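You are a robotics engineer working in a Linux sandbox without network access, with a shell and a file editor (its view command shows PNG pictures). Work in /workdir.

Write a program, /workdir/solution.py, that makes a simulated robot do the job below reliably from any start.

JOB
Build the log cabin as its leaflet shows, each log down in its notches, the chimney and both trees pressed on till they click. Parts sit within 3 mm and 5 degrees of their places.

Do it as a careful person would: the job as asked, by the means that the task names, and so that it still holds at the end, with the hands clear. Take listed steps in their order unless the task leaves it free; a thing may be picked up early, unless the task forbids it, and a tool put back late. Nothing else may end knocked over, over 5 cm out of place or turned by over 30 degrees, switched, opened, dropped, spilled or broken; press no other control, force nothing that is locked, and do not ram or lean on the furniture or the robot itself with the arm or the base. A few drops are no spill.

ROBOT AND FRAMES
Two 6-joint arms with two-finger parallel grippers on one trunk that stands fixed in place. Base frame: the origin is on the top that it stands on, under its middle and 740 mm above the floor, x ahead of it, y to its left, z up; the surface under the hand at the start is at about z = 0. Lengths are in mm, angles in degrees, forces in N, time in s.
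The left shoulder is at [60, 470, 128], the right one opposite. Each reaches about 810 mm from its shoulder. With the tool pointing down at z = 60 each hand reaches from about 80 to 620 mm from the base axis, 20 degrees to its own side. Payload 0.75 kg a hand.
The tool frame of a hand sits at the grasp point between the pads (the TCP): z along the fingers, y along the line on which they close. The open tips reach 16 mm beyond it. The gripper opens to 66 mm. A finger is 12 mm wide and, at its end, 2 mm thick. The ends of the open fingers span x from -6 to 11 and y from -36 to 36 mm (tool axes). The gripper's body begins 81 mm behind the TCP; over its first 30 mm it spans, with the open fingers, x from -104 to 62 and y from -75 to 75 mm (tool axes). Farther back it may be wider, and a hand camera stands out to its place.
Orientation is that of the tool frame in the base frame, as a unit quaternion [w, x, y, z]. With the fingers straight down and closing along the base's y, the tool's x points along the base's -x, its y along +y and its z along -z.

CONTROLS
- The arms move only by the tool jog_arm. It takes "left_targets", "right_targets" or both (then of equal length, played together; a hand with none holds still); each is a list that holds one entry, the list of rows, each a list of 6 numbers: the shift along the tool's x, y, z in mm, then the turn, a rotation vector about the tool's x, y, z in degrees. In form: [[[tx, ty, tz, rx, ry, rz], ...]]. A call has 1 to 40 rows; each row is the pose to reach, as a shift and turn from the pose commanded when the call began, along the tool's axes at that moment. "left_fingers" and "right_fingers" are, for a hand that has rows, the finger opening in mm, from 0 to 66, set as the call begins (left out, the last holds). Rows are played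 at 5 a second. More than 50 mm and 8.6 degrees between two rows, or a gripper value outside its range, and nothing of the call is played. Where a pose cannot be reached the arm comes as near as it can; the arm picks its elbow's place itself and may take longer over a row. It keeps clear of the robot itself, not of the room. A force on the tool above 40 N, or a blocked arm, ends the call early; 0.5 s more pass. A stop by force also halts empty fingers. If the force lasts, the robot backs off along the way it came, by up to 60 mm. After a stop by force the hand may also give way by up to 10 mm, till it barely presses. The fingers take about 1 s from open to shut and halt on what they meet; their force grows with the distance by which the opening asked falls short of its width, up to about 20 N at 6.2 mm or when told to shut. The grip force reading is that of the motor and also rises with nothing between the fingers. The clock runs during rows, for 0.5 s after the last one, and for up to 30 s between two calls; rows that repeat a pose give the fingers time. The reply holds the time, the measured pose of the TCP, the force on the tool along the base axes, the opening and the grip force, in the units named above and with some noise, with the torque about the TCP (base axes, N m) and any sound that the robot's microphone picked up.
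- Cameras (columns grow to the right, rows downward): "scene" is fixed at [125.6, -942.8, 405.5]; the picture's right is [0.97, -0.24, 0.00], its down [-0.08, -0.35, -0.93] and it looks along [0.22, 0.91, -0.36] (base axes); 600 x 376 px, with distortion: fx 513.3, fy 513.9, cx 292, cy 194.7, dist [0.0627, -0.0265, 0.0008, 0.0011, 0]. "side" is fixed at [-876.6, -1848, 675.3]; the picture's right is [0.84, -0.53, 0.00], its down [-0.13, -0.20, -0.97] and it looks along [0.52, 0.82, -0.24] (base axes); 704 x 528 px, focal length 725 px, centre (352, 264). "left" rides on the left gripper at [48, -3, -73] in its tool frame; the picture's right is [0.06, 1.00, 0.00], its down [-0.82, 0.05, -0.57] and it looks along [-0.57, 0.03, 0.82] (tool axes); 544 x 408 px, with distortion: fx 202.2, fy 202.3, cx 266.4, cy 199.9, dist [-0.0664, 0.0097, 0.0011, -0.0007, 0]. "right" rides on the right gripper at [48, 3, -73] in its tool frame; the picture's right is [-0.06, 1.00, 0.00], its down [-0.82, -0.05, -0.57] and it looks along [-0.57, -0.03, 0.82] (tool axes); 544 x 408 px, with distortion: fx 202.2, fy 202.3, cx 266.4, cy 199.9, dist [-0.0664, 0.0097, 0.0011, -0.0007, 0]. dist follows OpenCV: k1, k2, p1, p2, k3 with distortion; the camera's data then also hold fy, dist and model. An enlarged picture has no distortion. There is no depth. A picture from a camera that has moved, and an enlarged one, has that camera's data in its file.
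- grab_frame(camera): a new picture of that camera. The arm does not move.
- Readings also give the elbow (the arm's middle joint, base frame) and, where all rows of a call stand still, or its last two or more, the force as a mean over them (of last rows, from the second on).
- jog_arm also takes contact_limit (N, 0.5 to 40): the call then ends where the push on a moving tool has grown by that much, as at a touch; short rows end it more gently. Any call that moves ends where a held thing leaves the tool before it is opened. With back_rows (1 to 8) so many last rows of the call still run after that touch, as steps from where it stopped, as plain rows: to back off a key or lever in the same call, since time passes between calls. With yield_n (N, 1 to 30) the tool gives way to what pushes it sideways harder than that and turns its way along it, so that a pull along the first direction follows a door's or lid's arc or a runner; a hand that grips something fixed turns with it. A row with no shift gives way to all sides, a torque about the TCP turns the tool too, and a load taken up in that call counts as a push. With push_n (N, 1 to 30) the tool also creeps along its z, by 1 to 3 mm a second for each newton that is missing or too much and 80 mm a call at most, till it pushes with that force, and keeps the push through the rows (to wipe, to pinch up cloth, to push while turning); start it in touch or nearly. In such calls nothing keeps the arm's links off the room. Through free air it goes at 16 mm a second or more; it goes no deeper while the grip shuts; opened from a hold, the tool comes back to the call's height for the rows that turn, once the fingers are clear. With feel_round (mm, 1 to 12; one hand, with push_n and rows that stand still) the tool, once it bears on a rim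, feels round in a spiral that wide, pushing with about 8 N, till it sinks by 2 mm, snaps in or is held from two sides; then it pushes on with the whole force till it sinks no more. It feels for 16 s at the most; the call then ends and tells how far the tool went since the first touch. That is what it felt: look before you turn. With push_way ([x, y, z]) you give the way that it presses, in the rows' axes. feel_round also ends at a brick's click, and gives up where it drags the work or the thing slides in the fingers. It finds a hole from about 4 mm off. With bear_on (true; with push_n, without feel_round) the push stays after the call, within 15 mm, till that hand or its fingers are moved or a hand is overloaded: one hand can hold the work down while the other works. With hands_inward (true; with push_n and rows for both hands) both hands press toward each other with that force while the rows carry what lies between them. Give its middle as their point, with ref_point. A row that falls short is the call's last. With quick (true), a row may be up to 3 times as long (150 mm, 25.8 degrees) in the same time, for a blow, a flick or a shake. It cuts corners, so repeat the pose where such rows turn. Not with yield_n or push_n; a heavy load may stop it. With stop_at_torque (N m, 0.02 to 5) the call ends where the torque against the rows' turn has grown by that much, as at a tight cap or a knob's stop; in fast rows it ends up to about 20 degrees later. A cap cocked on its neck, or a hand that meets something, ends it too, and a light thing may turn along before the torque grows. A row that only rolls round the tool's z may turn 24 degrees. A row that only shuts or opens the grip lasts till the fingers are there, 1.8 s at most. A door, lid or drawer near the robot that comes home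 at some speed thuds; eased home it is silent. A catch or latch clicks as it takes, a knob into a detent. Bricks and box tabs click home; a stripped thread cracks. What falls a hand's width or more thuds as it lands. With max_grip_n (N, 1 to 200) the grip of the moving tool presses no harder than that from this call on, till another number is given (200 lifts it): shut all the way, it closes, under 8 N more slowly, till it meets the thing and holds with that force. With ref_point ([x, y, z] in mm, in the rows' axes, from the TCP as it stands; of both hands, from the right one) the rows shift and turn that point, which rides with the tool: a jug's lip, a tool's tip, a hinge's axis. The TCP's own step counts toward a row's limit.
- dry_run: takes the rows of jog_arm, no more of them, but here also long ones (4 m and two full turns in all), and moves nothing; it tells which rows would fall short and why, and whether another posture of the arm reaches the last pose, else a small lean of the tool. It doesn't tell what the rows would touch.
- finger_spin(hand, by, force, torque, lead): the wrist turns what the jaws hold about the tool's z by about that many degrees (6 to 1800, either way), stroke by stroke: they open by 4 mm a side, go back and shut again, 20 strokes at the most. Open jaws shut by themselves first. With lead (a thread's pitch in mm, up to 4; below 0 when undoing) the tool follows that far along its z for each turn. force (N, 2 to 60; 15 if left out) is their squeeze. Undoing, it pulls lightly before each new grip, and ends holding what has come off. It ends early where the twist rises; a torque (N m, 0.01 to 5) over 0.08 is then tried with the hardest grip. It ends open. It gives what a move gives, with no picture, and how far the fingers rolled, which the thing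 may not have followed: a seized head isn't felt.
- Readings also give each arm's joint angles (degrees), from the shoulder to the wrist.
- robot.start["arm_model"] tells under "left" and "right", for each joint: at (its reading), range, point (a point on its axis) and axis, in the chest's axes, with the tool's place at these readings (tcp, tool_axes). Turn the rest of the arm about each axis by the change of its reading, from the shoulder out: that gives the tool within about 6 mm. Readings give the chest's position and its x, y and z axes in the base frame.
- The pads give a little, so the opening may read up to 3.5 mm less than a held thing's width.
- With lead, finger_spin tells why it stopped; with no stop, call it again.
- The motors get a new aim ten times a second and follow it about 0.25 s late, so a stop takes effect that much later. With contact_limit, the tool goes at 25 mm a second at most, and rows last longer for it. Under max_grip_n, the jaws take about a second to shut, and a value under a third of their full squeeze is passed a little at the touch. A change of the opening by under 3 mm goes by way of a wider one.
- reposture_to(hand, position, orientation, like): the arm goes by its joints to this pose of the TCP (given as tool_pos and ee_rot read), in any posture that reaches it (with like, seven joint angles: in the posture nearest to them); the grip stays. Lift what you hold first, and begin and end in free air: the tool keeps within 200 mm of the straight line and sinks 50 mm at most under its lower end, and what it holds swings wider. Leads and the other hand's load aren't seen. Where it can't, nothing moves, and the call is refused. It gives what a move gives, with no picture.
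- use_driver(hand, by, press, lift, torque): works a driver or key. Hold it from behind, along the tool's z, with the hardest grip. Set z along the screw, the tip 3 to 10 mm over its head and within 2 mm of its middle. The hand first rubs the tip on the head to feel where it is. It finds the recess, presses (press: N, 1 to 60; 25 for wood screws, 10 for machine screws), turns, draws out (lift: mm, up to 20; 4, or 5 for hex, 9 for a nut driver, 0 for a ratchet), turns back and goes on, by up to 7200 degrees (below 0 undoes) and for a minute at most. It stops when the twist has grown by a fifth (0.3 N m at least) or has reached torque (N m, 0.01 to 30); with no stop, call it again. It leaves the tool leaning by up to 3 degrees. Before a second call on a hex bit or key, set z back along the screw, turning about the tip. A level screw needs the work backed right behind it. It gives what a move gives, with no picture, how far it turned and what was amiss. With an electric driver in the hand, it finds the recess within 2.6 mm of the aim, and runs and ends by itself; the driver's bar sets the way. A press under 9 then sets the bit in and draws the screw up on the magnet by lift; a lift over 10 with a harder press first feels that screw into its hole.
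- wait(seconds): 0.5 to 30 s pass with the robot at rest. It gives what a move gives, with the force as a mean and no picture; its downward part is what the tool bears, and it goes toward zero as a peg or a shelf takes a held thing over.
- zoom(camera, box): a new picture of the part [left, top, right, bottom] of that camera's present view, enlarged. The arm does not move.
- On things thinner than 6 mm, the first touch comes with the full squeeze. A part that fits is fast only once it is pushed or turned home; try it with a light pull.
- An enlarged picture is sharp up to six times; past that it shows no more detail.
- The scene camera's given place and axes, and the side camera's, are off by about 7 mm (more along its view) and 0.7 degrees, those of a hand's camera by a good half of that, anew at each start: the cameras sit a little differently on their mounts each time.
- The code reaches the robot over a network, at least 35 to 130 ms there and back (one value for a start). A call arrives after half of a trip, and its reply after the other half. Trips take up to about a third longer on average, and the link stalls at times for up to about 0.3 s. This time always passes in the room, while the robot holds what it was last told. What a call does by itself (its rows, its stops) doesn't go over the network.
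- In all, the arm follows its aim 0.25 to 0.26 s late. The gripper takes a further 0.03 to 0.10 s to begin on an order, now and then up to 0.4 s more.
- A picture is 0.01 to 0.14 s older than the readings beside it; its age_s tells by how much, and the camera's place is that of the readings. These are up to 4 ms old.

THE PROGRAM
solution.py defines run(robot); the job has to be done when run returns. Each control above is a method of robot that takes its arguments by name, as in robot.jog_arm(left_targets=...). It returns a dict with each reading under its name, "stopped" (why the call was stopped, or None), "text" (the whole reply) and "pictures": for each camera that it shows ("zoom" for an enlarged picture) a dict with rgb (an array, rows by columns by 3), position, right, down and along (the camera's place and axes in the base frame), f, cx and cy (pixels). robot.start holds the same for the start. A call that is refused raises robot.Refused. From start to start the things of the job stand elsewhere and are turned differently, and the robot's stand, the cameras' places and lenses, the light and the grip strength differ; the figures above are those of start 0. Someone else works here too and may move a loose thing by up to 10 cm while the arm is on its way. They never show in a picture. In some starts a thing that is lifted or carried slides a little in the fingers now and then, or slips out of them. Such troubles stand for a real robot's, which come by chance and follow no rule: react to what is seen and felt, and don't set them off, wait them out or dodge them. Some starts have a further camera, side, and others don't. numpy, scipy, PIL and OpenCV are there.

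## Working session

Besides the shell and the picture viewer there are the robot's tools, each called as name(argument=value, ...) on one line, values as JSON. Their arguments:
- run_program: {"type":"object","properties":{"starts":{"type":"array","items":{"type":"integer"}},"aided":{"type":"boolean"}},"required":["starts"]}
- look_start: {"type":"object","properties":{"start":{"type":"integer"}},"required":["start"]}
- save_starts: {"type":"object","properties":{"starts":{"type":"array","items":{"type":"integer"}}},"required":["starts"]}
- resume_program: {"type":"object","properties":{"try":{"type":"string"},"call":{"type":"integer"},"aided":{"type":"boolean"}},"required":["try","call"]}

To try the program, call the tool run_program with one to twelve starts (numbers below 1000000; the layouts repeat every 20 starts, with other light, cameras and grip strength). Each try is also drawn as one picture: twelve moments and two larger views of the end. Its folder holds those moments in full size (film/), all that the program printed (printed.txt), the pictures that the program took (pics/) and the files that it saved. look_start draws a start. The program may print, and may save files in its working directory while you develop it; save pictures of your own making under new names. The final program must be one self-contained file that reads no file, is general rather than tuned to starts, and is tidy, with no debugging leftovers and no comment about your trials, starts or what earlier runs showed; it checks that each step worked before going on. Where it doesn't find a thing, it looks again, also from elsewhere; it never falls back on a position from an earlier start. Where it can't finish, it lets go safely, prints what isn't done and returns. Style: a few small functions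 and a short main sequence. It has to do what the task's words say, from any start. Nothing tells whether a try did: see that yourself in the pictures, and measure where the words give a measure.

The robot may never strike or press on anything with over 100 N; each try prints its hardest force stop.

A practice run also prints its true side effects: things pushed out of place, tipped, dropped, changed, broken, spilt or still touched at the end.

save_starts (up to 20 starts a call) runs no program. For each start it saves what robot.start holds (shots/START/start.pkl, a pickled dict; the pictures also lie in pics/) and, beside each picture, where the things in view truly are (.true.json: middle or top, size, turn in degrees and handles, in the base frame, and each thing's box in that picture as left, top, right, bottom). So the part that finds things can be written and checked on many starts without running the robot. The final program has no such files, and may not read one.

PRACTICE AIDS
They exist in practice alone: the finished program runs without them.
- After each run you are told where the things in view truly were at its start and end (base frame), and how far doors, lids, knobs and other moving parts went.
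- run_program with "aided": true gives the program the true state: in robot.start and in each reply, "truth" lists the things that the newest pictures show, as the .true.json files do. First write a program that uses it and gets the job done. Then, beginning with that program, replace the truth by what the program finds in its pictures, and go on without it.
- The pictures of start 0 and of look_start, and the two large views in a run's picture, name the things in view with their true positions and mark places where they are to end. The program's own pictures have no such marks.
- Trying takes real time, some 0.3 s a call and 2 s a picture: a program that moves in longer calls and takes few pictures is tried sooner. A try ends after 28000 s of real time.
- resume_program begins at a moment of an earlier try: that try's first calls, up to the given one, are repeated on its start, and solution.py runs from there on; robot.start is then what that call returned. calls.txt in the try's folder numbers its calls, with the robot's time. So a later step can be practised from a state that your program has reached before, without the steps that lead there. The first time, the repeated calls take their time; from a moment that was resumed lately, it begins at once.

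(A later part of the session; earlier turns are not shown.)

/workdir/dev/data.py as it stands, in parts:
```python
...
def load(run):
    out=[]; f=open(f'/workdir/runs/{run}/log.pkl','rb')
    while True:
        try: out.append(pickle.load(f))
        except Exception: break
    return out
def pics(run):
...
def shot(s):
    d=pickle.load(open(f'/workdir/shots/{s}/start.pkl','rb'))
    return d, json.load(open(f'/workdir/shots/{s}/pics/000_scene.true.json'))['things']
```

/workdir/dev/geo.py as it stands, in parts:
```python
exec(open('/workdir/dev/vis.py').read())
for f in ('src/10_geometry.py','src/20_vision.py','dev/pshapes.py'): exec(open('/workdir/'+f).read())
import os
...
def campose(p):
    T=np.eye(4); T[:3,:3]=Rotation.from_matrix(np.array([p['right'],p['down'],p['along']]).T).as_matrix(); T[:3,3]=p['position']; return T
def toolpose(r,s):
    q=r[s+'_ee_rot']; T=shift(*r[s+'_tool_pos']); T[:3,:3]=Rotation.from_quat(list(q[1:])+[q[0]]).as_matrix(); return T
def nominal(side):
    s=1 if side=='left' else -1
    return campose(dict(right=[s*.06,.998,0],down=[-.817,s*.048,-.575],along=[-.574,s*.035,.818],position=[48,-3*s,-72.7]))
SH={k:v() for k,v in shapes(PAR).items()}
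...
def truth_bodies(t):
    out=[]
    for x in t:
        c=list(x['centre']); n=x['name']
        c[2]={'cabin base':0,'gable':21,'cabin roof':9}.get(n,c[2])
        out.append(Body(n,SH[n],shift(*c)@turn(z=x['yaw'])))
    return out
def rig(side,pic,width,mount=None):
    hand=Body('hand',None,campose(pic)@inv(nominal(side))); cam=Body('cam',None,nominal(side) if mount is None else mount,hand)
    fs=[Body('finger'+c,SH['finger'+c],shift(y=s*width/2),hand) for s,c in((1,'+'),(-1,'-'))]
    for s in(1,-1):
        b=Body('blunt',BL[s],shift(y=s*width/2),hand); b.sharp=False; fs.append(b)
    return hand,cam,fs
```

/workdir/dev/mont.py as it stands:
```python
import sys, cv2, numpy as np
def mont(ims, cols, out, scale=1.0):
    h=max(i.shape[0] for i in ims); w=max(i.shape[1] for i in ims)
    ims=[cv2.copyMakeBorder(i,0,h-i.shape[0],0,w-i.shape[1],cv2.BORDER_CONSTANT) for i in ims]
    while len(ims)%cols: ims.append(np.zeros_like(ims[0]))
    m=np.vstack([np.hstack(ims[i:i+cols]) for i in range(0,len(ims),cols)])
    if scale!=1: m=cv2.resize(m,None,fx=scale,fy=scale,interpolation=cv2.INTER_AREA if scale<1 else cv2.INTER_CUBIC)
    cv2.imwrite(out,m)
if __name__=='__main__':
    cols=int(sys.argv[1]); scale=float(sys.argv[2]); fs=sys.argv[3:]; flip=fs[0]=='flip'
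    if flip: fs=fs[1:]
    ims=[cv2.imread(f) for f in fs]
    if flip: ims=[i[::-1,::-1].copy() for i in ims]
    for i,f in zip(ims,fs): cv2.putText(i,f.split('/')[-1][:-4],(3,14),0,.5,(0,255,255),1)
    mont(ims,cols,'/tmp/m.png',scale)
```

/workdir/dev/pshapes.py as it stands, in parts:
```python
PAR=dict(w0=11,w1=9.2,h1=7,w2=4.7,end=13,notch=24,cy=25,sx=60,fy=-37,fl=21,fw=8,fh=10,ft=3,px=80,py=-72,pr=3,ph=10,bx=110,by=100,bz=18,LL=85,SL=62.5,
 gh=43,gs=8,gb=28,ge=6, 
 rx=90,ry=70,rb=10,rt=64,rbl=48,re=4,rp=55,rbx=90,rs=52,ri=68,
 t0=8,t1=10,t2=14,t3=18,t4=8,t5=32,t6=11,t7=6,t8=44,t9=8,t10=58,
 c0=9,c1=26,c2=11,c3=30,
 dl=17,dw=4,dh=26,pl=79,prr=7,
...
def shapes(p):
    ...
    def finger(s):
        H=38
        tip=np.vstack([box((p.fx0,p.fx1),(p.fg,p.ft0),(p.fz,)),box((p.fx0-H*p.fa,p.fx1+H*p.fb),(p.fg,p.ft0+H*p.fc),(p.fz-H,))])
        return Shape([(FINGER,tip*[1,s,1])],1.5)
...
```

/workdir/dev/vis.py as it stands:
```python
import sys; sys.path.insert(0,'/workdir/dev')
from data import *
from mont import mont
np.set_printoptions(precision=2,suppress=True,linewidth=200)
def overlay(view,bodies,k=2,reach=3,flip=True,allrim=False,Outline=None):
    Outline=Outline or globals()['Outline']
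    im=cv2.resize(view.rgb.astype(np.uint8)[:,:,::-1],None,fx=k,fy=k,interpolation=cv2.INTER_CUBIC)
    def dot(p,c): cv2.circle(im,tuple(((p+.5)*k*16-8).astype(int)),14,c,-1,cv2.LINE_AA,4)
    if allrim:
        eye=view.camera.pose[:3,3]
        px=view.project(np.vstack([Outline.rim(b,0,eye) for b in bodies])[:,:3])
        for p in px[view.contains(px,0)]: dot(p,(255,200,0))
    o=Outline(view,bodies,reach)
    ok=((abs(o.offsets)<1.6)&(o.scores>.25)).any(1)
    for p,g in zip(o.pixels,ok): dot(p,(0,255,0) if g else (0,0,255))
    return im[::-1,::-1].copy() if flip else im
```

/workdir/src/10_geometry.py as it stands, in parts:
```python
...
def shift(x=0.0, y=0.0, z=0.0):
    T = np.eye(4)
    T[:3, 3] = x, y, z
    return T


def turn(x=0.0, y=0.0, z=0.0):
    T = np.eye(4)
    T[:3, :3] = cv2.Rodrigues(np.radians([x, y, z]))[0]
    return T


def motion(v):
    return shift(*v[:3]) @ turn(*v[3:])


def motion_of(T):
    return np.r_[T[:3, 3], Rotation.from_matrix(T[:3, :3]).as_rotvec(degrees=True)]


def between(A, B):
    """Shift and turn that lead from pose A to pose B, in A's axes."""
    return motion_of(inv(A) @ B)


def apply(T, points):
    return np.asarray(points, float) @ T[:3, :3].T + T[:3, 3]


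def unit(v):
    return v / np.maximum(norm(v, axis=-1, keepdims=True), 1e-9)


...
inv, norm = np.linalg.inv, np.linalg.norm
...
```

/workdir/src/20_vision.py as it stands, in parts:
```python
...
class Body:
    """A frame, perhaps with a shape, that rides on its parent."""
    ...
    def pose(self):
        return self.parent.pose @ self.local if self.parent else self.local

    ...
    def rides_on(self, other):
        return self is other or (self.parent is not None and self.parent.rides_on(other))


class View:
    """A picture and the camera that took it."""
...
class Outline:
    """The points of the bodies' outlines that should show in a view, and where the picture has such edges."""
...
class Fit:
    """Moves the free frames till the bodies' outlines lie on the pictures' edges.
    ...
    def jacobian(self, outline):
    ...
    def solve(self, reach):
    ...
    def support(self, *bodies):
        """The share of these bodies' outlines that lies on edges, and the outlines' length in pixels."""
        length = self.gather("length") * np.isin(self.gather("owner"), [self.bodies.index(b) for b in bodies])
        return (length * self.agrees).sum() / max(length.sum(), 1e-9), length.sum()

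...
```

View /tmp/m.png

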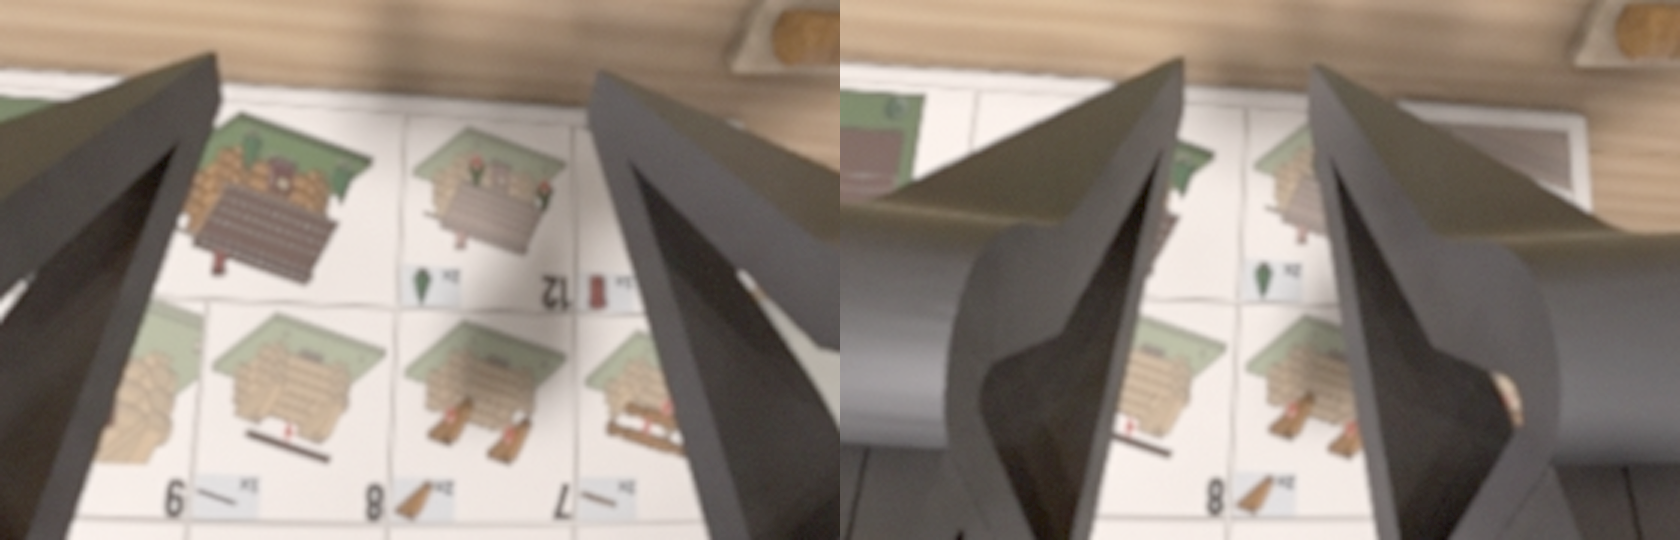

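```bash
cd /workdir && python3 - <<'E'
s=open('dev/pshapes.py').read()
s=s.replace("fg=0.0)","fg=0.0,fi=0.03)\nPAR.update(cy=20,px=75,py=-80,fy=-40.5,rp=50,b1x=170,b1y=165,b2x=170,b2y=165,fb=0.25,fc=0.3,fx0=-5,fx1=5,ft0=2)")
s=s.replace("(p.fg,p.ft0+H*p.fc)","(p.fg+H*p.fi,p.ft0+H*p.fc)")
open('dev/pshapes.py','w').write(s)
E
cat > dev/ba.py <<'E'
exec(open('/workdir/dev/geo.py').read())
from scipy.spatial import cKDTree
import scipy.sparse as sp
from scipy.sparse.linalg import spsolve
DEP={'long log':'w0 w1 h1 w2 end notch LL','short log':'w0 w1 h1 w2 end notch SL','gable':'gh gs gb ge','cabin base':'cy sx fy fl fw fh ft px py pr ph bx by bz w0 w1 h1 w2 end notch SL',
'cabin roof':'rx ry rb rt rbl re rp rbx rs ri','tree':' '.join(f't{i}' for i in range(11)),'chimney':'c0 c1 c2 c3','cabin door panel':'dl dw dh','ridge pole':'pl prr','board1':'b1x b1y','board2':'b2x b2y','finger+':'fx0 fx1 fz ft0 fa fb fc fg fi','finger-':'fx0 fx1 fz ft0 fa fb fc fg fi'}
def scene(t):
    B=truth_bodies(t); roof=[b for b in B if b.name=='cabin roof'][0].pose; lg=B[1].pose
    for n,T in [('board1',lg@shift(-79,141,-21)),('board2',roof@shift(-60,11,-9)),('tree',roof@shift(-185,-120)),('tree',roof@shift(-110,-120)),('chimney',roof@shift(-35,-120))]: B.append(Body(n,SH[n],T))
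    return B
def bundle(groups,free,names,rounds,verbose=True):
    "groups: (view, bodies); free: frame -> (prior local, slack)"
    frames=list(free); nf=6*len(frames); idx={f:i for i,f in enumerate(frames)}
    for reach in rounds:
        D={}
        for n,deps in DEP.items():
            for q in deps.split():
                if q in names:
                    e=.002 if q in('fa','fb','fc','fi') else .02
                    s2=shapes(dict(PAR,**{q:PAR[q]+e}))[n](); d,j=cKDTree(s2.points).query(SH[n].points)
                    D[n,q]=np.where((d<.12)[:,None],(s2.points[j]-SH[n].points)/e,0)
        Js=[];O=[];S=[];Ln=[]
        for v,B in groups:
            o=Outline(v,B,reach); J=np.zeros((len(o.points),nf+len(names)))
            if not len(J): continue
            F=Fit.__new__(Fit); F.bodies=B; F.frames=[f for f in frames if v.camera.rides_on(f) or any(b.rides_on(f) for b in B)]
            j=F.jacobian(o)
            for k,f in enumerate(F.frames): J[:,6*idx[f]:6*idx[f]+6]=j[:,6*k:6*k+6]
            if getattr(v,'mount',None) in idx:
                F.frames=[v.camera]; J[:,6*idx[v.mount]:6*idx[v.mount]+6]=F.jacobian(o)
            for bi,b in enumerate(B):
                m=o.owner==bi
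                if m.any():
                    jj=cKDTree(b.shape.points).query(apply(inv(b.pose),o.points[m]))[1]
                    for k,q in enumerate(names):
                        if (b.name,q) in D: J[m,nf+k]=((o.gradient[m]@b.pose[:3,:3])*D[b.name,q][jj]).sum(1)
            Js.append(sp.csr_matrix(J));O.append(o.offsets);S.append(o.scores);Ln.append(o.length)
        sl=np.r_[np.concatenate([free[f][1] for f in frames]),[.05 if q in('fa','fb','fc','fi') else 1. for q in names]]
        J=sp.vstack(Js)@sp.diags(sl); O=np.vstack(O);S=np.vstack(S);Ln=np.concatenate(Ln)
        gone=np.r_[np.concatenate([between(free[f][0],f.local) for f in frames]),np.zeros(len(names))]; gone=np.where(sl>0,gone/np.maximum(sl,1e-9),0)
        st=np.zeros(len(sl))
        for w in np.geomspace(.6*reach,max(.8,.15*reach),6):
            miss=O-(J@st)[:,None]; c=S*np.exp(-.5*(miss/w)**2); c/=c.sum(1,keepdims=True)+.3; wt=Ln/12/max(w,1)
            st=spsolve((J.T@sp.diags(c.sum(1)*wt)@J+sp.eye(len(sl))).tocsc(),J.T@((c*O).sum(1)*wt)-gone)
        st*=sl
        for f,i in idx.items(): f.local=f.local@motion(st[6*i:6*i+6])
        for k,q in enumerate(names): PAR[q]=float(PAR[q]+st[nf+k])
        SH.update({k:v() for k,v in shapes(PAR).items()})
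        for v,B in groups:
            if getattr(v,'mount',None) in idx: v.camera.local=v.mount.local
            for b in B:
                if b.name in SH: b.shape=SH[b.name]
        if verbose: print(reach,len(O),'rms',np.sqrt((c*miss**2).sum()/c.sum()).round(3),'inl',(c.sum(1)>.3).mean().round(3))
    print({q:round(PAR[q],2) for q in names})
def collect(run,skip=()):
    P=pics(run); B=scene(P[0][4]); free={}; G=[]
    for b in B: free[b]=(b.local,np.array([.4,.4,0,0,0,.4]) if b.name not in('board1','board2','tree','chimney') else np.array([5,5,0,0,0,.5]))
    mounts={s:Body('mount',None,nominal(s)) for s in('left','right')}
    for s in mounts: free[mounts[s]]=(nominal(s),np.array([3,3,3,.2,.2,.2]))
    for k,(i,side,pic,r,t,z) in enumerate(P):
        if side not in mounts or k in skip: continue
        if not z:
            hand,cam,fs=rig(side,pic,r[side+'_width']); T0=hand.local; v=View(pic,cam); hand.read=T0; hand.r=r; hand.side=side
            Fit([v],B+fs,{hand:[8,8,8,4,4,4]},(30,20,12,6)); free[hand]=(hand.local,np.array([5,5,5,3,3,3.]))
        v=View(pic,cam); v.mount=mounts[side]; v.k=k; v.zoom=z; v.hand=hand; G.append((v,B+fs))
    return G,free,B,mounts
E
cat > /tmp/a.py <<'E'
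exec(open('/workdir/dev/ba.py').read())
G=[];free={}
for run,skip in(('004_start0',()),('005_start0',[*range(4,10),*range(26,60)]),('005_start20',[*range(4,10),*range(26,60)])):
    g,f,B,m=collect(run,skip); G+=g; free.update(f)
fixed='bx by LL SL w0 fz fx0 dl dw dh pl prr bz fg'.split()
bundle(G,free,[q for q in PAR if q not in fixed],(16,16,12,12,8,8,6,4,4,3,3))
json.dump(PAR,open('dev/par.json','w'))
roof=[b for b in B if b.name=='cabin roof'][0]
for b in B[12:]: print(b.name,between(B[17].pose,b.pose)[[0,1,5]])
for b in B[1:12]: print(b.name,between(B[16].pose,b.pose)[[0,1,5]])
for s in m: print(s,motion_of(m[s].local@inv(nominal(s))))
pickle.dump([(v.k,v.zoom,overlay(v,b,1,allrim=False)) for v,b in G],open('/tmp/ov.pkl','wb'))
print([(i,v.k) for i,(v,b) in enumerate(G) if v.zoom])
E
time python3 /tmp/a.py
```

```text
16 102568 rms 0.94 inl 0.953
16 101027 rms 0.908 inl 0.968
12 100917 rms 0.814 inl 0.961
12 100818 rms 0.813 inl 0.961
8 100839 rms 0.702 inl 0.938
8 101815 rms 0.701 inl 0.938
6 100687 rms 0.619 inl 0.891
4 100635 rms 0.486 inl 0.899
4 101202 rms 0.483 inl 0.899
3 101147 rms 0.48 inl 0.898
3 101489 rms 0.48 inl 0.899
{'w1': 9.28, 'h1': 6.6, 'w2': 4.22, 'end': 13.59, 'notch': 22.93, 'cy': 20.07, 'sx': 60.38, 'fy': -37.96, 'fl': 20.5, 'fw': 7.44, 'fh': 7.5, 'ft': 2.54, 'px': 75.47, 'py': -78.27, 'pr': 3.1, 'ph': 10.09, 'gh': 42.59, 'gs': 8.08, 'gb': 28.24, 'ge': 4.09, 'rx': 89.39, 'ry': 69.63, 'rb': 8.55, 'rt': 64.71, 'rbl': 49.29, 're': 7.16, 'rp': 50.11, 'rbx': 89.15, 'rs': 55.13, 'ri': 69.14, 't0': 8.93, 't1': 11.84, 't2': 14.99, 't3': 20.92, 't4': 8.92, 't5': 34.06, 't6': 11.87, 't7': 5.91, 't8': 47.1, 't9': 8.28, 't10': 63.59, 'c0': 8.74, 'c1': 26.3, 'c2': 10.49, 'c3': 28.99, 'b1x': 170.73, 'b1y': 160.16, 'b2x': 171.36, 'b2y': 158.91, 'fx1': 4.59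, 'ft0': 1.42, 'fa': 0.36, 'fb': 0.26, 'fc': 0.29, 'fi': 0.09}
gable [-105.86  120.43    0.07]
ridge pole [ 64.55 120.53  -0.17]
cabin door panel [-125.38  -19.45    0.37]
cabin roof [59.18 -5.1   0.08]
board1 [-691.28 -143.8    17.25]
board2 [ 0.  0. -0.]
tree [-124.85 -124.46   -0.46]
tree [ -49.7  -124.53   -0.46]
chimney [  26.01 -124.63   -0.43]
long log [  84.53 -135.51    0.13]
long log [ 84.64 -82.25   0.13]
short log [ -96.01 -135.06    0.13]
short log [-95.65 -81.75   0.19]
long log [ 84.44 -28.87   0.2 ]
long log [84.35 24.28  0.11]
short log [-95.28 -28.43   0.13]
short log [-94.8   24.7    0.19]
long log [84.87 77.21  0.1 ]
long log [ 85.08 130.62   0.05]
gable [-94.93  84.86   0.15]
left [-3.43 -3.22 -0.38  0.08 -0.09 -0.01]
right [-2.77  3.46  0.41  0.04  0.04 -0.03]
[(3, 9), (4, 10), (6, 12), (8, 14), (9, 15), (10, 16), (11, 17), (13, 19), (15, 21), (16, 22), (18, 24), (19, 25), (21, 27), (23, 29), (24, 30), (26, 32), (28, 34), (29, 35), (30, 36), (41, 18), (42, 19), (43, 20), (44, 21), (46, 23), (47, 24), (80, 18), (81, 19), (82, 20), (83, 21), (85, 23), (86, 24)]
real	1m18.127s
user	1m42.866s
sys	0m1.154s
```

```bash
cd /workdir && python3 - <<'E'
import pickle,sys; sys.path.insert(0,'dev')
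from mont import mont
o=pickle.load(open('/tmp/ov.pkl','rb'))
mont([o[i][2] for i in (2,11,13,16,23,24,29,30,41,44,46,48)],4,'/tmp/m.png',.9)
E
```

```text
(no output)
```

View /tmp/m.png

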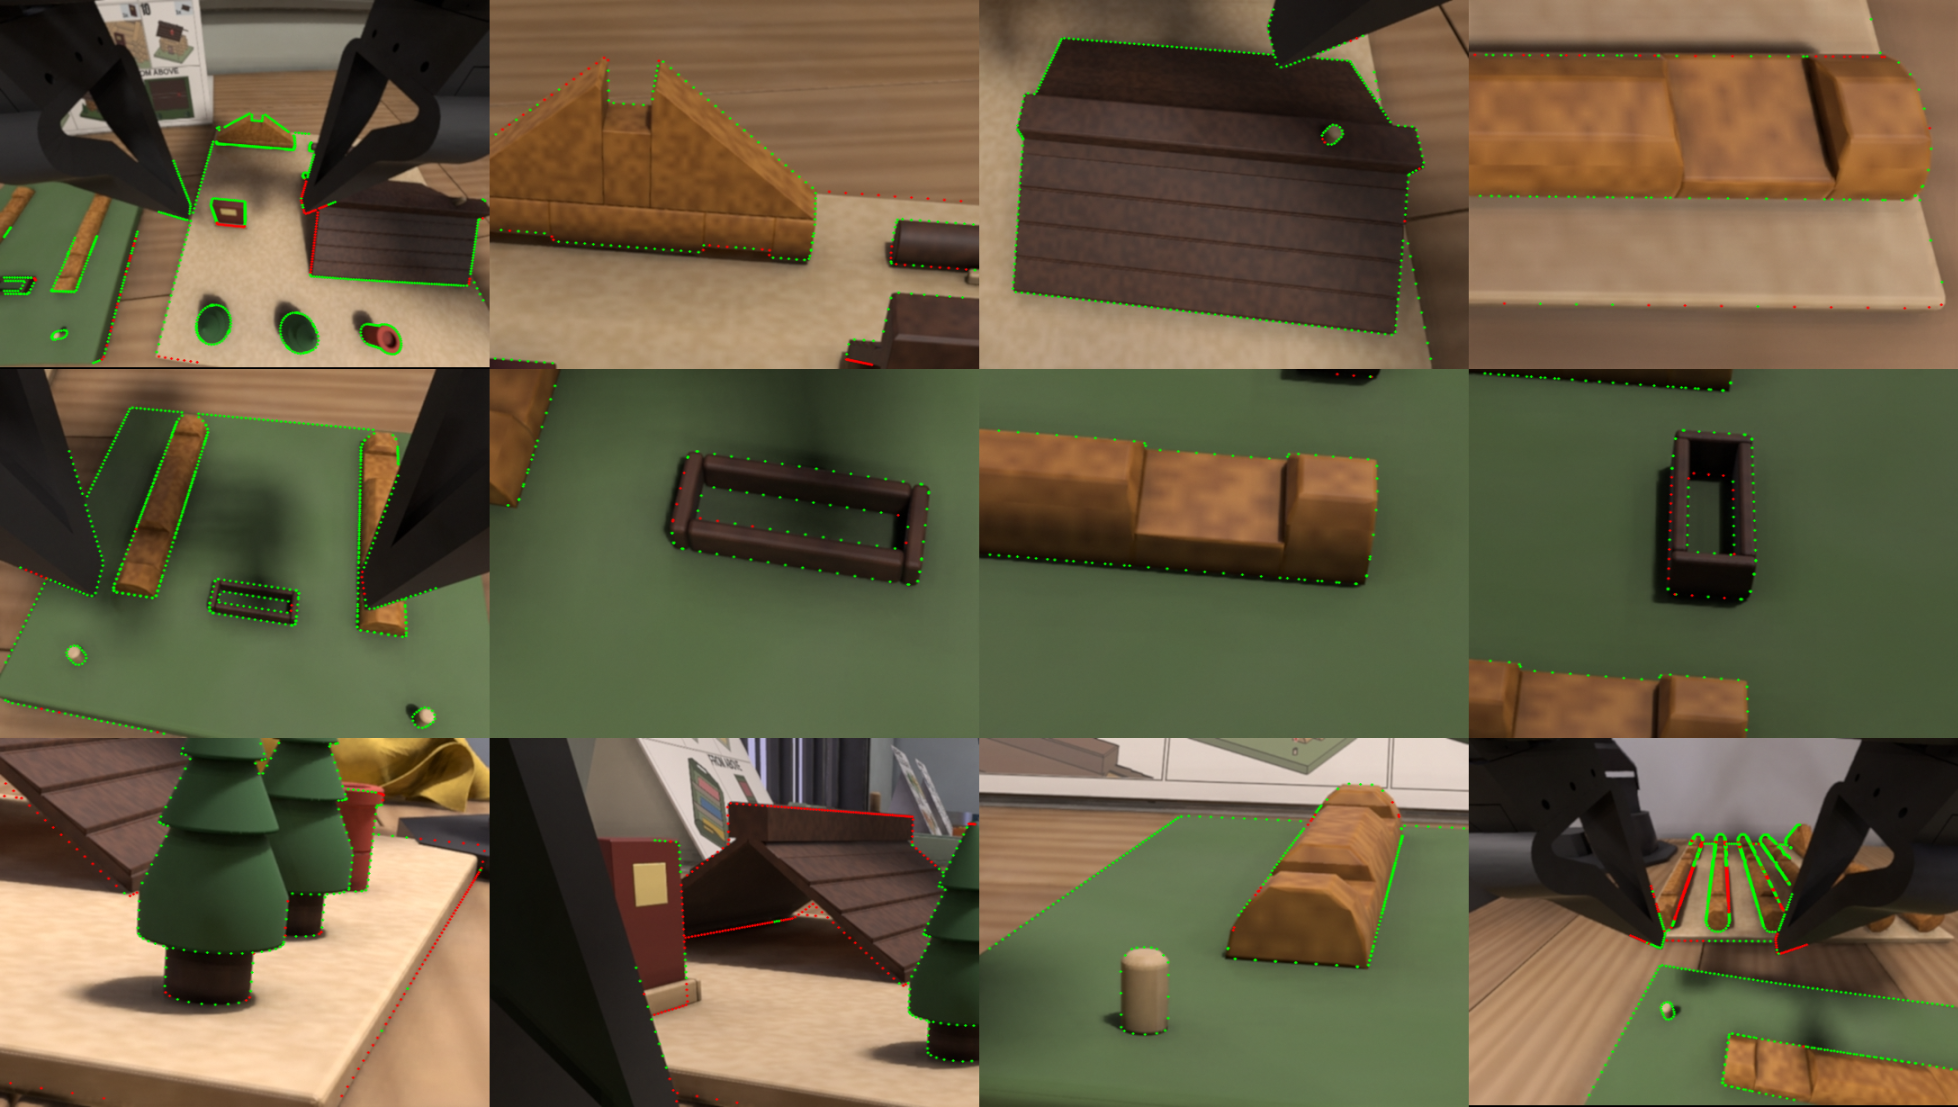

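```bash
cd /workdir && export OMP_NUM_THREADS=1 OPENBLAS_NUM_THREADS=1 && cat > /tmp/a.py <<'E'
exec(open('/workdir/dev/ba.py').read())
for side in('left','right'):
    M=[];E=[]
    for s in range(20):
        d,t=shot(s); pic=d['pictures'][side]; B=scene(t)
        B[16].local=B[1].pose@shift(-85,135,-21); B[17].local=B[15].pose@shift(-60,5,-9)
        hand,cam,fs=rig(side,pic,d[side+'_width']); v=View(pic,cam); T0=hand.pose
        f=Fit([v],fs,{cam:[4,4,4,0,0,0]},(24,12,6,3)); m=motion_of(cam.local@inv(nominal(side)))[:3]
        g=Fit([v],B+fs,{hand:[8,8,8,4,4,4]},(30,20,12,6,3))
        e=between(T0,hand.pose); M.append(m);E.append(e)
        if s<8 or f.support(*fs)[0]<.8 or g.support(*B)[0]<.7: print(side,s,m,round(f.support(*fs)[0],2),e,round(g.support(*B)[0],2), (inv(toolpose(d,side))@campose(pic))[:3,3])
    print('mount',np.mean(M,0),np.std(M,0),'err',np.mean(E,0),np.std(E,0))
E
python3 /tmp/a.py > /tmp/a.txt &
cat > /tmp/b.py <<'E'
exec(open('/workdir/dev/ba.py').read())
for run in ('005_start0',):
    G,free,B,m=collect(run,range(4,10))
    bundle(G,free,[],(12,6,4,3,3),False)
    for v,b in G:
        if not v.zoom and v.k>=25:
            h=v.hand; e=h.pose@inv(h.read)
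            print(v.k,h.side[0],h.read[:3,3].round(1),'dp',(h.pose[:3,3]-h.read[:3,3]).round(1),'dr',motion_of(e)[3:],'F',h.r[h.side+'_force'])
E
python3 /tmp/b.py; wait; cat /tmp/a.txt
```

```text
{}
25 l [282.7 151.4  61.6] dp [3.  1.4 3.1] dr [2.53 0.88 1.73] F [-5.0, 9.2, 0.1]
27 l [331.7  46.9 111.3] dp [ 2.6 11.3  2.1] dr [1.41 1.99 1.36] F [-8.5, 14.2, -3.6]
28 l [332.6  45.2 110.2] dp [ 2.7 11.4  2.6] dr [1.44 1.97 1.38] F [-8.2, 15.0, -3.5]
29 l [333.4  45.1 110.8] dp [ 2.7 11.5  2.1] dr [1.42 1.99 1.37] F [-9.3, 14.3, -4.3]
30 l [335.7  44.8 110.8] dp [ 2.7 11.3  2.3] dr [1.42 1.99 1.38] F [-10.1, 13.7, -4.2]
31 l [337.8  45.9 111.3] dp [ 2.7 11.2  2. ] dr [1.39 1.99 1.35] F [-10.2, 13.9, -3.7]
32 l [337.9  45.7 111.3] dp [ 2.7 11.4  1.9] dr [1.4  2.02 1.35] F [-2.9, 6.7, 0.8]
33 l [336.4  45.3 110. ] dp [ 2.5 11.6  2.2] dr [1.41 1.97 1.38] F [3.5, -5.8, 3.4]
34 l [334.1  45.9 106.9] dp [ 2.8 11.4  2.2] dr [1.43 1.95 1.37] F [4.9, -6.7, 3.5]
35 l [332.   46.3 104.8] dp [ 2.8 11.4  2.2] dr [1.42 1.96 1.38] F [6.3, -9.9, 3.3]
36 l [330.1  46.3 101.4] dp [ 2.9 11.4  2.6] dr [1.46 1.95 1.48] F [7.9, -11.7, 1.4]
37 l [328.4  46.4  99.9] dp [ 2.7 11.3  2.1] dr [1.48 1.89 1.4 ] F [9.1, -13.4, 1.6]
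38 l [328.8  46.7 100. ] dp [ 2.7 11.3  2.2] dr [1.47 1.89 1.39] F [1.4, -3.6, -2.4]
39 l [329.6  46.1 101.3] dp [ 2.8 11.3  2.1] dr [1.45 1.94 1.4 ] F [-4.0, 6.9, -5.1]
40 l [330.7  46.6 101.3] dp [ 2.8 11.5  2.2] dr [1.43 1.96 1.38] F [6.4, -11.4, 1.6]
41 l [330.6  48.9  98.7] dp [ 2.6 11.2  2.3] dr [1.46 1.96 1.39] F [7.6, -12.6, 2.1]
42 l [330.4  51.2  95.9] dp [ 2.8 11.2  2.1] dr [1.47 1.96 1.38] F [8.8, -15.5, 1.2]
43 l [330.5  53.3  94.9] dp [ 2.8 11.1  2.4] dr [1.44 1.99 1.39] F [10.4, -16.2, 0.5]
44 l [330.5  53.3  95.2] dp [ 2.8 11.   2.4] dr [1.45 1.98 1.39] F [2.6, -6.0, -3.4]
45 l [332.   51.   98.6] dp [ 2.6 11.3  2.3] dr [1.44 1.96 1.38] F [-0.6, 2.7, -4.0]
46 l [331.7  49.2 101.5] dp [ 3.  11.3  2.3] dr [1.44 1.98 1.38] F [-3.6, 7.7, -3.8]
47 l [331.8  47.2 103.9] dp [ 2.7 11.4  2.1] dr [1.44 1.98 1.38] F [-3.5, 6.0, -3.1]
48 l [332.4  44.9 107.5] dp [ 2.6 11.4  2.1] dr [1.41 1.97 1.38] F [-7.7, 13.2, -3.1]
49 l [331.8  43.  110.7] dp [ 2.8 11.2  2.1] dr [1.42 1.97 1.39] F [-8.0, 13.0, -2.9]
50 l [331.8  42.9 110.6] dp [ 2.8 11.3  2.1] dr [1.42 1.96 1.39] F [-2.7, 3.4, 0.7]
51 l [330.9  44.4 107.2] dp [ 2.8 11.2  2.1] dr [1.44 1.97 1.39] F [3.4, -6.6, 3.6]
52 l [331.1  44.6 107.2] dp [ 2.8 11.3  2.1] dr [1.44 1.97 1.39] F [-2.2, 2.9, -2.0]
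53 l [330.9  44.9 107.3] dp [ 2.8 11.5  2.1] dr [1.45 1.96 1.38] F [-2.6, 5.0, -3.4]
54 l [330.4  45.9 107.5] dp [ 2.6 11.3  2.2] dr [1.45 1.91 1.4 ] F [-3.1, 4.3, -3.1]
55 l [330.4  45.9 110.2] dp [ 2.7 11.3  2.3] dr [1.42 1.94 1.4 ] F [-4.6, 6.5, -5.1]
56 l [330.6  45.7 110.3] dp [ 2.7 11.3  2.3] dr [1.41 1.94 1.4 ] F [3.9, -6.6, 2.7]
57 l [330.6  45.7 110.2] dp [ 2.8 11.3  2.3] dr [1.42 1.94 1.39] F [1.4, -1.5, 1.3]
58 l [331.2  45.  109.2] dp [ 2.6 11.5  2.3] dr [1.43 1.97 1.38] F [4.5, -8.2, 3.5]
59 l [331.5  44.3 108.5] dp [ 2.9 11.4  2.1] dr [1.42 1.97 1.37] F [2.7, -6.3, 2.5]
60 l [331.8  44.1 107.4] dp [ 2.8 11.4  2.1] dr [1.43 1.96 1.37] F [0.7, -1.3, 2.5]
61 l [331.8  43.8 106.7] dp [ 2.9 11.5  1.8] dr [1.43 1.96 1.38] F [3.0, -4.6, 4.2]
62 l [331.6  44.4 105.6] dp [ 2.8 11.4  2.1] dr [1.44 1.97 1.39] F [-1.1, 1.7, -1.0]
63 l [331.2  45.  106. ] dp [ 2.8 11.5  1.9] dr [1.43 1.95 1.38] F [-4.2, 7.7, -3.5]
64 l [331.1  45.   75.1] dp [ 2.8 11.5  2.1] dr [1.5  1.93 1.41] F [1.5, -2.0, 4.4]
65 l [332.3  45.3 156. ] dp [ 3.  11.1  2.1] dr [1.3  1.99 1.29] F [-2.0, 2.8, -5.9]
66 l [388.6  47.4 112.5] dp [ 2.5 11.2  1.5] dr [1.21 2.23 1.35] F [-11.0, 14.6, -2.4]
67 l [390.4  45.8  93.8] dp [ 1.6 10.1 -1.5] dr [0.85 2.91 0.63] F [13.3, -13.9, -0.3]
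68 l [351.7 105.5  97. ] dp [-3.4  6.2  2.2] dr [1.45 1.06 1.46] F [6.7, -6.9, -2.3]
69 l [353.9 -14.7 111. ] dp [-2.8  6.2  1.3] dr [1.93 1.07 1.3 ] F [-12.9, 21.8, -4.5]
70 l [282.7 -15.4  92.7] dp [-2.5  6.7  2.2] dr [1.85 0.67 1.36] F [11.1, -21.7, 1.9]
71 l [282.  103.4  98.8] dp [-3.1  7.1  2.7] dr [1.54 0.79 1.39] F [8.1, -12.8, 0.8]
72 l [282.  104.3 196.8] dp [-4.1  7.   3.2] dr [1.52 0.71 1.31] F [2.2, -2.7, -6.1]
73 l [281.6  46.1 160.7] dp [-0.6  9.1  5.1] dr [1.78 0.82 1.21] F [-9.7, 19.2, -6.3]
74 r [279.2 -32.9 151.1] dp [-3.7 -3.8  1.5] dr [-0.76  1.55 -4.3 ] F [-7.1, -15.9, -4.8]
75 r [251.4 -30.4  98.6] dp [-3.9 -4.3  0.6] dr [-0.83  1.44 -4.63] F [4.1, 9.5, 2.6]
76 r [330.6 -17.7 114.1] dp [-2.8 -3.9  0.7] dr [-0.51  1.8  -4.29] F [-10.4, -17.6, -4.6]
77 r [290.2  41.8 103.2] dp [-2.5 -3.4 -0. ] dr [-0.99  1.42 -4.18] F [-8.2, -18.4, -4.2]
78 r [329.3  45.1 133.3] dp [ 1.  -8.7 -1.7] dr [-0.41  2.79 -3.92] F [12.4, 20.7, 2.4]
79 r [329.1  44.8  95.4] dp [ 1.9 -9.3 -2.1] dr [-0.34  3.05 -4.03] F [7.1, 11.9, 2.7]
80 r [300.3  -1.7 105.2] dp [ 1.  -8.7  0. ] dr [-0.71  1.54 -4.35] F [-6.4, -14.2, -2.1]
left 0 [ 3.48  0.2  -3.19] 0.72 [ 4.95  3.46 -2.75 -1.76  1.3  -1.02] 0.93 [ 47.04  -2.46 -72.54]
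left 1 [-5.86  1.75 -2.99] 0.86 [ 4.66 -4.34 -0.26 -0.22 -2.8   1.46] 0.88 [ 46.72  -2.57 -72.15]
left 2 [-0.18 -3.73 -2.49] 0.8 [ 2.42  1.1  -1.05 -1.37 -0.91  1.74] 0.87 [ 48.43  -2.77 -72.33]
left 3 [ 1.18 -0.11 -2.56] 0.93 [ 3.44 -6.34 -2.74  0.63 -1.66 -0.18] 0.9 [ 47.53  -1.87 -72.13]
left 4 [-1.33  3.06 -3.18] 0.8 [45.98 -1.47 -1.7  -1.96 -5.28  0.98] 0.75 [ 48.33  -2.91 -72.64]
left 5 [ 0.75 -3.13 -4.09] 0.68 [ 6.76 -4.54 -1.84  0.55 -1.06 -8.06] 0.85 [ 46.88  -2.12 -72.15]
left 6 [-1.66  0.65 -2.63] 0.81 [ 5.28 -1.94 -2.92  0.87 -1.15  0.79] 0.93 [ 47.38  -3.92 -71.84]
left 7 [-5.24 -1.66  5.06] 0.82 [ 5.82  1.91 -2.58  0.9   2.52 -1.49] 0.9 [ 47.42  -3.56 -72.55]
left 8 [-2.61  5.23 -4.4 ] 0.56 [ 2.51 -1.89 -1.   -0.03  1.01  1.23] 0.92 [ 48.43  -2.22 -72.23]
left 9 [-5.47  0.19  5.55] 0.68 [ 0.44 -0.09 -0.64 -0.5   1.34  2.48] 0.95 [ 47.64  -2.13 -72.14]
left 12 [-4.24 -5.16  7.07] 0.65 [ 5.17  0.13 -2.78  1.77  2.19 -1.9 ] 0.89 [ 48.03  -3.62 -72.34]
left 13 [-4.39 -0.31  2.65] 0.61 [ 6.2   1.25 -0.35  1.54  1.62  2.7 ] 0.92 [ 47.48  -3.46 -72.34]
left 14 [-7.49 -2.39  5.59] 0.66 [ 2.65 -1.51  1.11 -1.02 -1.5   3.11] 0.89 [ 48.03  -2.46 -72.53]
left 15 [-2.85 -2.16  2.82] 0.79 [ 0.2   3.32 -0.62 -2.44 -0.38  2.26] 0.94 [ 47.73  -3.47 -72.24]
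left 16 [-4.04  1.65  5.79] 0.53 [ 8.33  2.26 -2.41  2.44  3.19 -2.76] 0.86 [ 47.33  -2.91 -72.64]
left 17 [-1.64  3.08 -4.72] 0.67 [ 6.48 -5.06 -3.15  2.92  1.27 -2.61] 0.91 [ 47.78  -2.06 -72.43]
left 19 [-2.18 -2.19  0.14] 0.78 [ 4.13 -4.14 -1.65 -0.51 -2.95 -0.18] 0.92 [ 47.18  -2.71 -72.55]
mount [-2.65 -0.52  0.43] [2.87 2.57 3.89] err [ 6.59 -1.1  -1.76  0.45  0.13 -0.02] [9.27 2.81 1.14 1.61 2.26 2.52]
right 0 [ 1.39 -1.61 -2.58] 0.66 [ 5.06 -3.65 -1.01  0.16  1.18  4.01] 0.86 [ 48.07   2.51 -72.34]
right 1 [-5.89  2.29  1.68] 0.89 [ 1.74 -1.14 -3.33 -0.57  1.06 -0.6 ] 0.91 [ 48.07   2.68 -72.46]
right 2 [-4.36 -2.5   1.45] 0.71 [ 6.34  0.71 -4.01 -2.4   0.62 -3.85] 0.91 [ 47.13   2.67 -72.65]
right 3 [-1.05 -2.29 -1.8 ] 0.58 [ 1.22 -6.31  1.29  1.94  1.73  0.69] 0.84 [ 47.69   2.38 -72.45]
right 4 [ 0.34 -5.6  -8.42] 0.82 [ 6.33 -0.17 -2.75 -1.46  1.3   4.02] 0.91 [ 47.27   2.96 -72.36]
right 5 [-9.98 -0.8   5.77] 0.51 [ 0.63 -3.66 -2.6   1.75  0.44 -0.56] 0.89 [ 47.98   2.72 -72.56]
right 6 [-10.95  -0.53   7.28] 0.52 [ 0.85 -2.45 -0.56  2.14 -1.9  -0.7 ] 0.82 [ 47.97   3.22 -72.56]
right 7 [-4.35  0.66 -0.47] 0.79 [ 1.48 -4.65 -1.86  0.96  1.64  0.46] 0.91 [ 47.83   3.52 -72.96]
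right 8 [-6.36 -2.52  7.8 ] 0.66 [ 5.09  3.73 -3.15  0.47 -2.25  1.53] 0.85 [ 47.38   2.57 -72.35]
right 9 [-2.86  3.97  5.23] 0.66 [ 4.07 -0.79 -2.65 -0.92  1.58 -3.6 ] 0.83 [ 47.58   2.72 -72.76]
right 12 [-3.39  1.06  4.04] 0.6 [ 6.12 -1.28 -1.73 -0.94  0.71  0.32] 0.89 [ 47.33   3.22 -72.46]
right 13 [-5.67  0.03  1.15] 0.71 [ 8.37  7.07  0.17 -2.44 -0.21 -1.58] 0.92 [ 47.92   3.31 -72.96]
right 14 [-7.24  2.97  0.81] 0.61 [ 8.38  3.57 -2.23 -3.61  2.03  2.8 ] 0.88 [ 47.12   2.54 -72.73]
right 15 [-1.66  2.56  0.85] 0.74 [ 6.79 -1.17 -2.33 -0.41  0.94 -0.42] 0.92 [ 47.23   3.38 -72.67]
right 16 [-12.5    3.61   9.13] 0.59 [ 1.06 -3.89 -6.32  0.76  2.43 -1.62] 0.88 [ 47.93   3.12 -72.66]
right 17 [-6.9   1.58  2.31] 0.64 [-0.24 -6.61 -1.51  3.75 -1.29 -3.75] 0.92 [ 47.63   2.48 -72.66]
right 18 [ 0.44 -0.79 -5.61] 0.56 [ 3.59 -4.28 -1.09  0.27  1.65 -1.15] 0.88 [ 47.33   2.97 -72.65]
right 19 [-5.24 -5.69  4.65] 0.77 [-0.1  -1.01  0.06  2.91 -1.51 -4.58] 0.85 [ 48.18   2.62 -72.65]
mount [-4.71  0.17  1.77] [3.62 2.89 4.29] err [ 3.74 -1.09 -1.91  0.17  0.35 -0.72] [2.71 3.46 1.62 1.81 1.46 2.48]
```

```bash
cd /workdir && export OMP_NUM_THREADS=1 OPENBLAS_NUM_THREADS=1 && cat > dev/kin.py <<'E'
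class Chain:
    def __init__(s,start,side):
        m=start['arm_model'][side]; J=[0,1,3,4,5,6]; c=np.array(start['chest position'])
        s.at=np.array(m['at'])[J]; s.pt=np.array(m['point'])[J]+c; s.ax=unit(np.array(m['axis'])[J]); s.home=shift(*(m['tcp']+c)); s.home[:3,:3]=Rotation.from_matrix(np.array(m['tool_axes']).T).as_matrix()
    def fk(s,q):
        T=np.eye(4);P=[];A=[]
        for p,a,d in zip(s.pt,s.ax,q-s.at):
            P.append(apply(T,p));A.append(T[:3,:3]@a); T=T@shift(*p)@turn(*(a*d))@shift(*-p)
        T=T@s.home; P=np.array(P);A=np.array(A); s.P=P; s.A=A
        return T,np.vstack([np.radians(np.cross(A,T[:3,3]-P)).T,A.T])
    def ik(s,G,q):
        for _ in range(20):
            T,J=s.fk(q); e=np.r_[G[:3,3]-T[:3,3],motion_of(G@inv(T))[3:]]
            d=np.linalg.solve(J,e); q=q+d*min(1,15/max(abs(d).max(),1e-9))
            if abs(e).max()<1e-4: break
        return q
E
cat > /tmp/b.py <<'E'
exec(open('/workdir/dev/geo.py').read()); exec(open('/workdir/dev/kin.py').read())
Lg=load('005_start0'); st=Lg[0][2]; ch=Chain(st,'left'); C=toolpose(st,'left'); qp=ch.at
n=0
for name,kw,r in Lg:
    if 'left_targets' in kw:
        C=C@motion(np.array(kw['left_targets'][0][-1])); q=np.array(r['left_joint angles'])[[0,1,3,4,5,6]]
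        T=toolpose(r,'left'); qr=ch.ik(T,q); qc=ch.ik(C,q); J=ch.fk(qr)[1]
        tau=np.degrees(J[:3]).T@r['left_force']/1000+J[3:].T@r['left_wrist_torque']
        n+=1
        if n<4 or n>16 and not 46<n<54: print(n,'fk',norm(between(T,ch.fk(q)[0])[:3]).round(1),'move',(qr-qp).round(1),'read-cmd',qr-qc,'tau',tau[:3].round(1))
        qp=qr
E
python3 /tmp/b.py
```

```text
1 fk 0.5 move [ -6.1  -2.7  22.7  -0.2 -19.6 -95.9] read-cmd [ 0.34  1.05 -0.38 -0.15  0.25  0.52] tau [ 0.2 -0.1 -3.3]
2 fk 0.5 move [ 16.5  28.3 -29.6   0.1   0.5  16.2] read-cmd [-0.27 -0.79  1.09 -0.08 -0.17 -0.42] tau [-0.1  0.9  3.8]
3 fk 0.6 move [ 0.3  0.6 -1.2  0.   0.6 90.1] read-cmd [ 0.02 -0.15 -0.08 -0.12  0.43 -0.32] tau [0.  1.2 4.5]
17 fk 0.4 move [ 3.3 14.2 -1.2 -7.6  0.2  6.4] read-cmd [-0.34 -0.2  -0.14  0.01  0.11 -0.54] tau [-0.5  0.7  3.4]
18 fk 0.2 move [ -3.5 -12.1   0.6   7.3   0.   -5.7] read-cmd [ 0.02  1.61 -0.22 -0.46 -0.02  0.29] tau [ 0.1  1.3 -0.9]
19 fk 0.3 move [ -2.2   0.1  -2.4   0.2   0.9 -92.2] read-cmd [ 0.21 -0.47  0.33 -0.26  0.1   0.49] tau [0.1 0.5 3.4]
20 fk 0.5 move [  4.1  22.2 -26.4   0.1   4.2 -91.6] read-cmd [-0.12 -0.26  0.08 -0.11  0.2   0.47] tau [-0.3  1.8  4.8]
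21 fk 0.5 move [-0.   0.5 -0.6  0.   0.3 -0.2] read-cmd [ 0.06 -0.01 -0.15 -0.09  0.3   0.48] tau [-0.6  1.8  4.9]
22 fk 0.3 move [-0.   0.1 -0.3 -0.   0.2 -0.1] read-cmd [ 0.21 -0.13 -0.04 -0.09  0.29  0.54] tau [0.  2.1 5. ]
23 fk 0.7 move [-0.2  0.4 -0.7 -0.   0.3 -0.2] read-cmd [ 0.17  0.02 -0.31 -0.09  0.42  0.51] tau [0.6 2.1 5. ]
24 fk 0.3 move [-0.2  0.1 -0.2 -0.   0.1 -0.2] read-cmd [ 0.12 -0.17 -0.08 -0.1   0.38  0.45] tau [0.5 1.8 4.9]
25 fk 0.6 move [-0.  0. -0. -0.  0. -0.] read-cmd [-0.08  0.12 -0.55 -0.1   0.56  0.26] tau [-0.7 -0.3  1.5]
26 fk 0.6 move [ 0.1 -0.   0.3  0.  -0.1 -0. ] read-cmd [-0.12  0.32 -0.68 -0.08  0.6   0.05] tau [ 0.1 -1.6 -2.4]
27 fk 0.6 move [ 0.2  0.   0.5 -0.1 -0.2  0.2] read-cmd [-0.13  0.6  -0.56 -0.13  0.56  0.05] tau [-0.2 -1.6 -2.7]
28 fk 0.2 move [ 0.2  0.   0.5  0.1 -0.1  0.3] read-cmd [-0.16  0.85 -0.51 -0.07  0.61  0.17] tau [ 0.  -1.6 -3.5]
29 fk 0.3 move [ 0.2 -0.   0.6  0.  -0.5  0. ] read-cmd [-0.19  1.07 -0.27 -0.05  0.26 -0.02] tau [-0.2 -0.8 -3.6]
30 fk 0.3 move [ 0.2 -0.   0.4 -0.1 -0.1 -0.1] read-cmd [-0.17  1.3  -0.28 -0.13  0.28 -0.32] tau [-0.3 -0.9 -4.2]
31 fk 0.7 move [-0.1 -0.   0.   0.1 -0.   0.1] read-cmd [-0.07  1.04  0.14 -0.01  0.1  -0.06] tau [ 0.3  1.1 -0.2]
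32 fk 0.5 move [-0.   0.  -0.3 -0.   0.1 -0. ] read-cmd [ 0.08  0.83  0.21 -0.05  0.01  0.09] tau [-0.2  2.4  3.1]
33 fk 0.4 move [-0.1 -0.  -0.1 -0.   0.1 -0.1] read-cmd [ 0.05  1.2  -0.48 -0.06  0.34  0.06] tau [ 0.3 -1.  -3.5]
34 fk 0.4 move [-0.1 -0.   0.6  0.1 -0.2 -0.1] read-cmd [ 0.08  1.53 -0.52 -0.    0.38  0.08] tau [ 0.2 -1.2 -4. ]
35 fk 0.4 move [-0.1 -0.   0.7 -0.1 -0.3 -0.3] read-cmd [ 0.05  1.86 -0.46 -0.07  0.35 -0.1 ] tau [ 0.5 -0.9 -4.6]
36 fk 0.6 move [-0.1 -0.2  0.5  0.  -0.2 -0.1] read-cmd [ 0.04  2.   -0.56 -0.05  0.42 -0.11] tau [ 0.  -0.5 -4.7]
37 fk 0.7 move [-0.  -0.  -0.1 -0.   0.1 -0. ] read-cmd [-0.09  1.64 -0.   -0.05  0.23 -0.24] tau [ 0.5  1.5 -0.7]
38 fk 0.6 move [ 0.1 -0.1 -0.5 -0.1  0.   0.1] read-cmd [-0.16  1.17  0.14 -0.14 -0.01 -0.3 ] tau [-0.5  1.8  1.5]
39 fk 0.4 move [ 0.1 -0.  -0.6  0.1  0.2  0.1] read-cmd [-0.19  0.79  0.2  -0.08 -0.04 -0.34] tau [-0.5  1.8  2.9]
40 fk 0.6 move [ 0.2  0.  -0.5 -0.1  0.1  0.2] read-cmd [-0.15  0.44  0.33 -0.13 -0.17 -0.29] tau [-0.1  1.4  2.3]
41 fk 0.7 move [ 0.1 -0.1 -0.6  0.   0.2  0.2] read-cmd [-0.19 -0.    0.35 -0.1  -0.22 -0.25] tau [-0.3  1.5  4.3]
42 fk 0.5 move [ 0.2  0.1 -0.8 -0.   0.4  0.2] read-cmd [-0.13 -0.26  0.21 -0.13 -0.05 -0.19] tau [-0.1  1.4  4.2]
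43 fk 0.6 move [ 0.  0. -0. -0. -0.  0.] read-cmd [-0.    0.15 -0.46 -0.13  0.22 -0.06] tau [ 0.2 -0.3  0.8]
44 fk 0.7 move [-0.  -0.   0.7  0.1 -0.3 -0.1] read-cmd [ 0.1   0.53 -0.45 -0.08  0.17 -0.05] tau [ 0.3 -1.6 -2.5]
45 fk 0.7 move [-0.  -0.   0.1  0.  -0.   0.1] read-cmd [ 0.06  0.56 -0.12 -0.08 -0.19  0.07] tau [0.2 0.8 1.2]
46 fk 0.4 move [ 0.   0.  -0.1 -0.1  0.3  0. ] read-cmd [ 0.08  0.66  0.08 -0.15 -0.25  0.1 ] tau [-0.2  1.5  2.1]
54 fk 0.6 move [ 0.   0.   0.2 -0.  -0.3  0. ] read-cmd [ 0.03  0.4  -0.85 -0.11  0.47  0.05] tau [-0.1 -1.9 -2.2]
55 fk 0.6 move [-0.  -0.1  0.3  0.  -0.1 -0. ] read-cmd [-0.    0.38 -0.27 -0.1   0.03  0.01] tau [0.  0.4 0.6]
56 fk 0.8 move [-0.   0.1 -0.3  0.1  0.5 -0. ] read-cmd [-0.02  0.59 -0.29 -0.04  0.17 -0.02] tau [-0.3  1.6  2.8]
57 fk 0.5 move [ 0.   0.6  4.9 -0.  -6.5  0. ] read-cmd [-0.   -0.57 -0.13 -0.08  0.25  0.02] tau [-0.1 -2.  -1.6]
58 fk 0.3 move [ -0.1  -0.1 -15.4   0.   17.8  -0.2] read-cmd [-0.13  1.86 -0.53 -0.04  0.53 -0.13] tau [0.1 2.5 2. ]
59 fk 0.6 move [-5.2  7.  -3.9 -0.1 -4.6 -5.2] read-cmd [ 0.07 -0.54  0.4  -0.09  0.49  0.07] tau [-0.1  1.9  4.8]
60 fk 0.3 move [ -5.4  -8.2  20.   15.9 -22.4 -10.3] read-cmd [ 0.23  2.1  -0.83 -0.71  0.82  0.58] tau [-1.  -0.2 -4.6]
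61 fk 0.5 move [  4.6  -6.    7.4 -15.8  10.3  99.3] read-cmd [-0.07  1.66 -0.13 -0.   -0.15 -0.26] tau [-0.4  0.9 -1.9]
62 fk 0.6 move [  7.5  24.9 -46.7  -0.1  20.2   7.4] read-cmd [-0.17  0.47 -1.12 -0.13  0.43 -0.49] tau [-0.   2.6  5.2]
63 fk 0.4 move [ 6.6 -9.  20.1 -0.1 -9.   6.8] read-cmd [-0.01  2.68 -1.54 -0.24  0.8  -0.19] tau [-0.6 -1.5 -5.6]
64 fk 0.5 move [ -6.5 -23.2  37.6  -0.  -15.   -6.5] read-cmd [ 0.13  1.89 -0.72 -0.24  0.2   0.01] tau [-0.1 -0.4 -4.4]
65 fk 0.2 move [ -0.   -3.3 -14.1  -0.1  17.5   0. ] read-cmd [ 0.11  1.43  0.39 -0.29 -0.36  0.03] tau [-0.2  2.6  0.8]
66 fk 0.8 move [  2.3  22.8 -28.6   3.4  19.  -40.5] read-cmd [-0.07 -0.24  0.13 -0.03 -0.02  0.42] tau [-0.1  1.9  4.8]
67 fk 0.3 move [-25.7 -48.5  60.3  -2.8 -25.4  22.6] read-cmd [ 0.33  0.79 -0.14  0.25  0.3  -0.27] tau [ 0.4 -0.3 -3.7]
```

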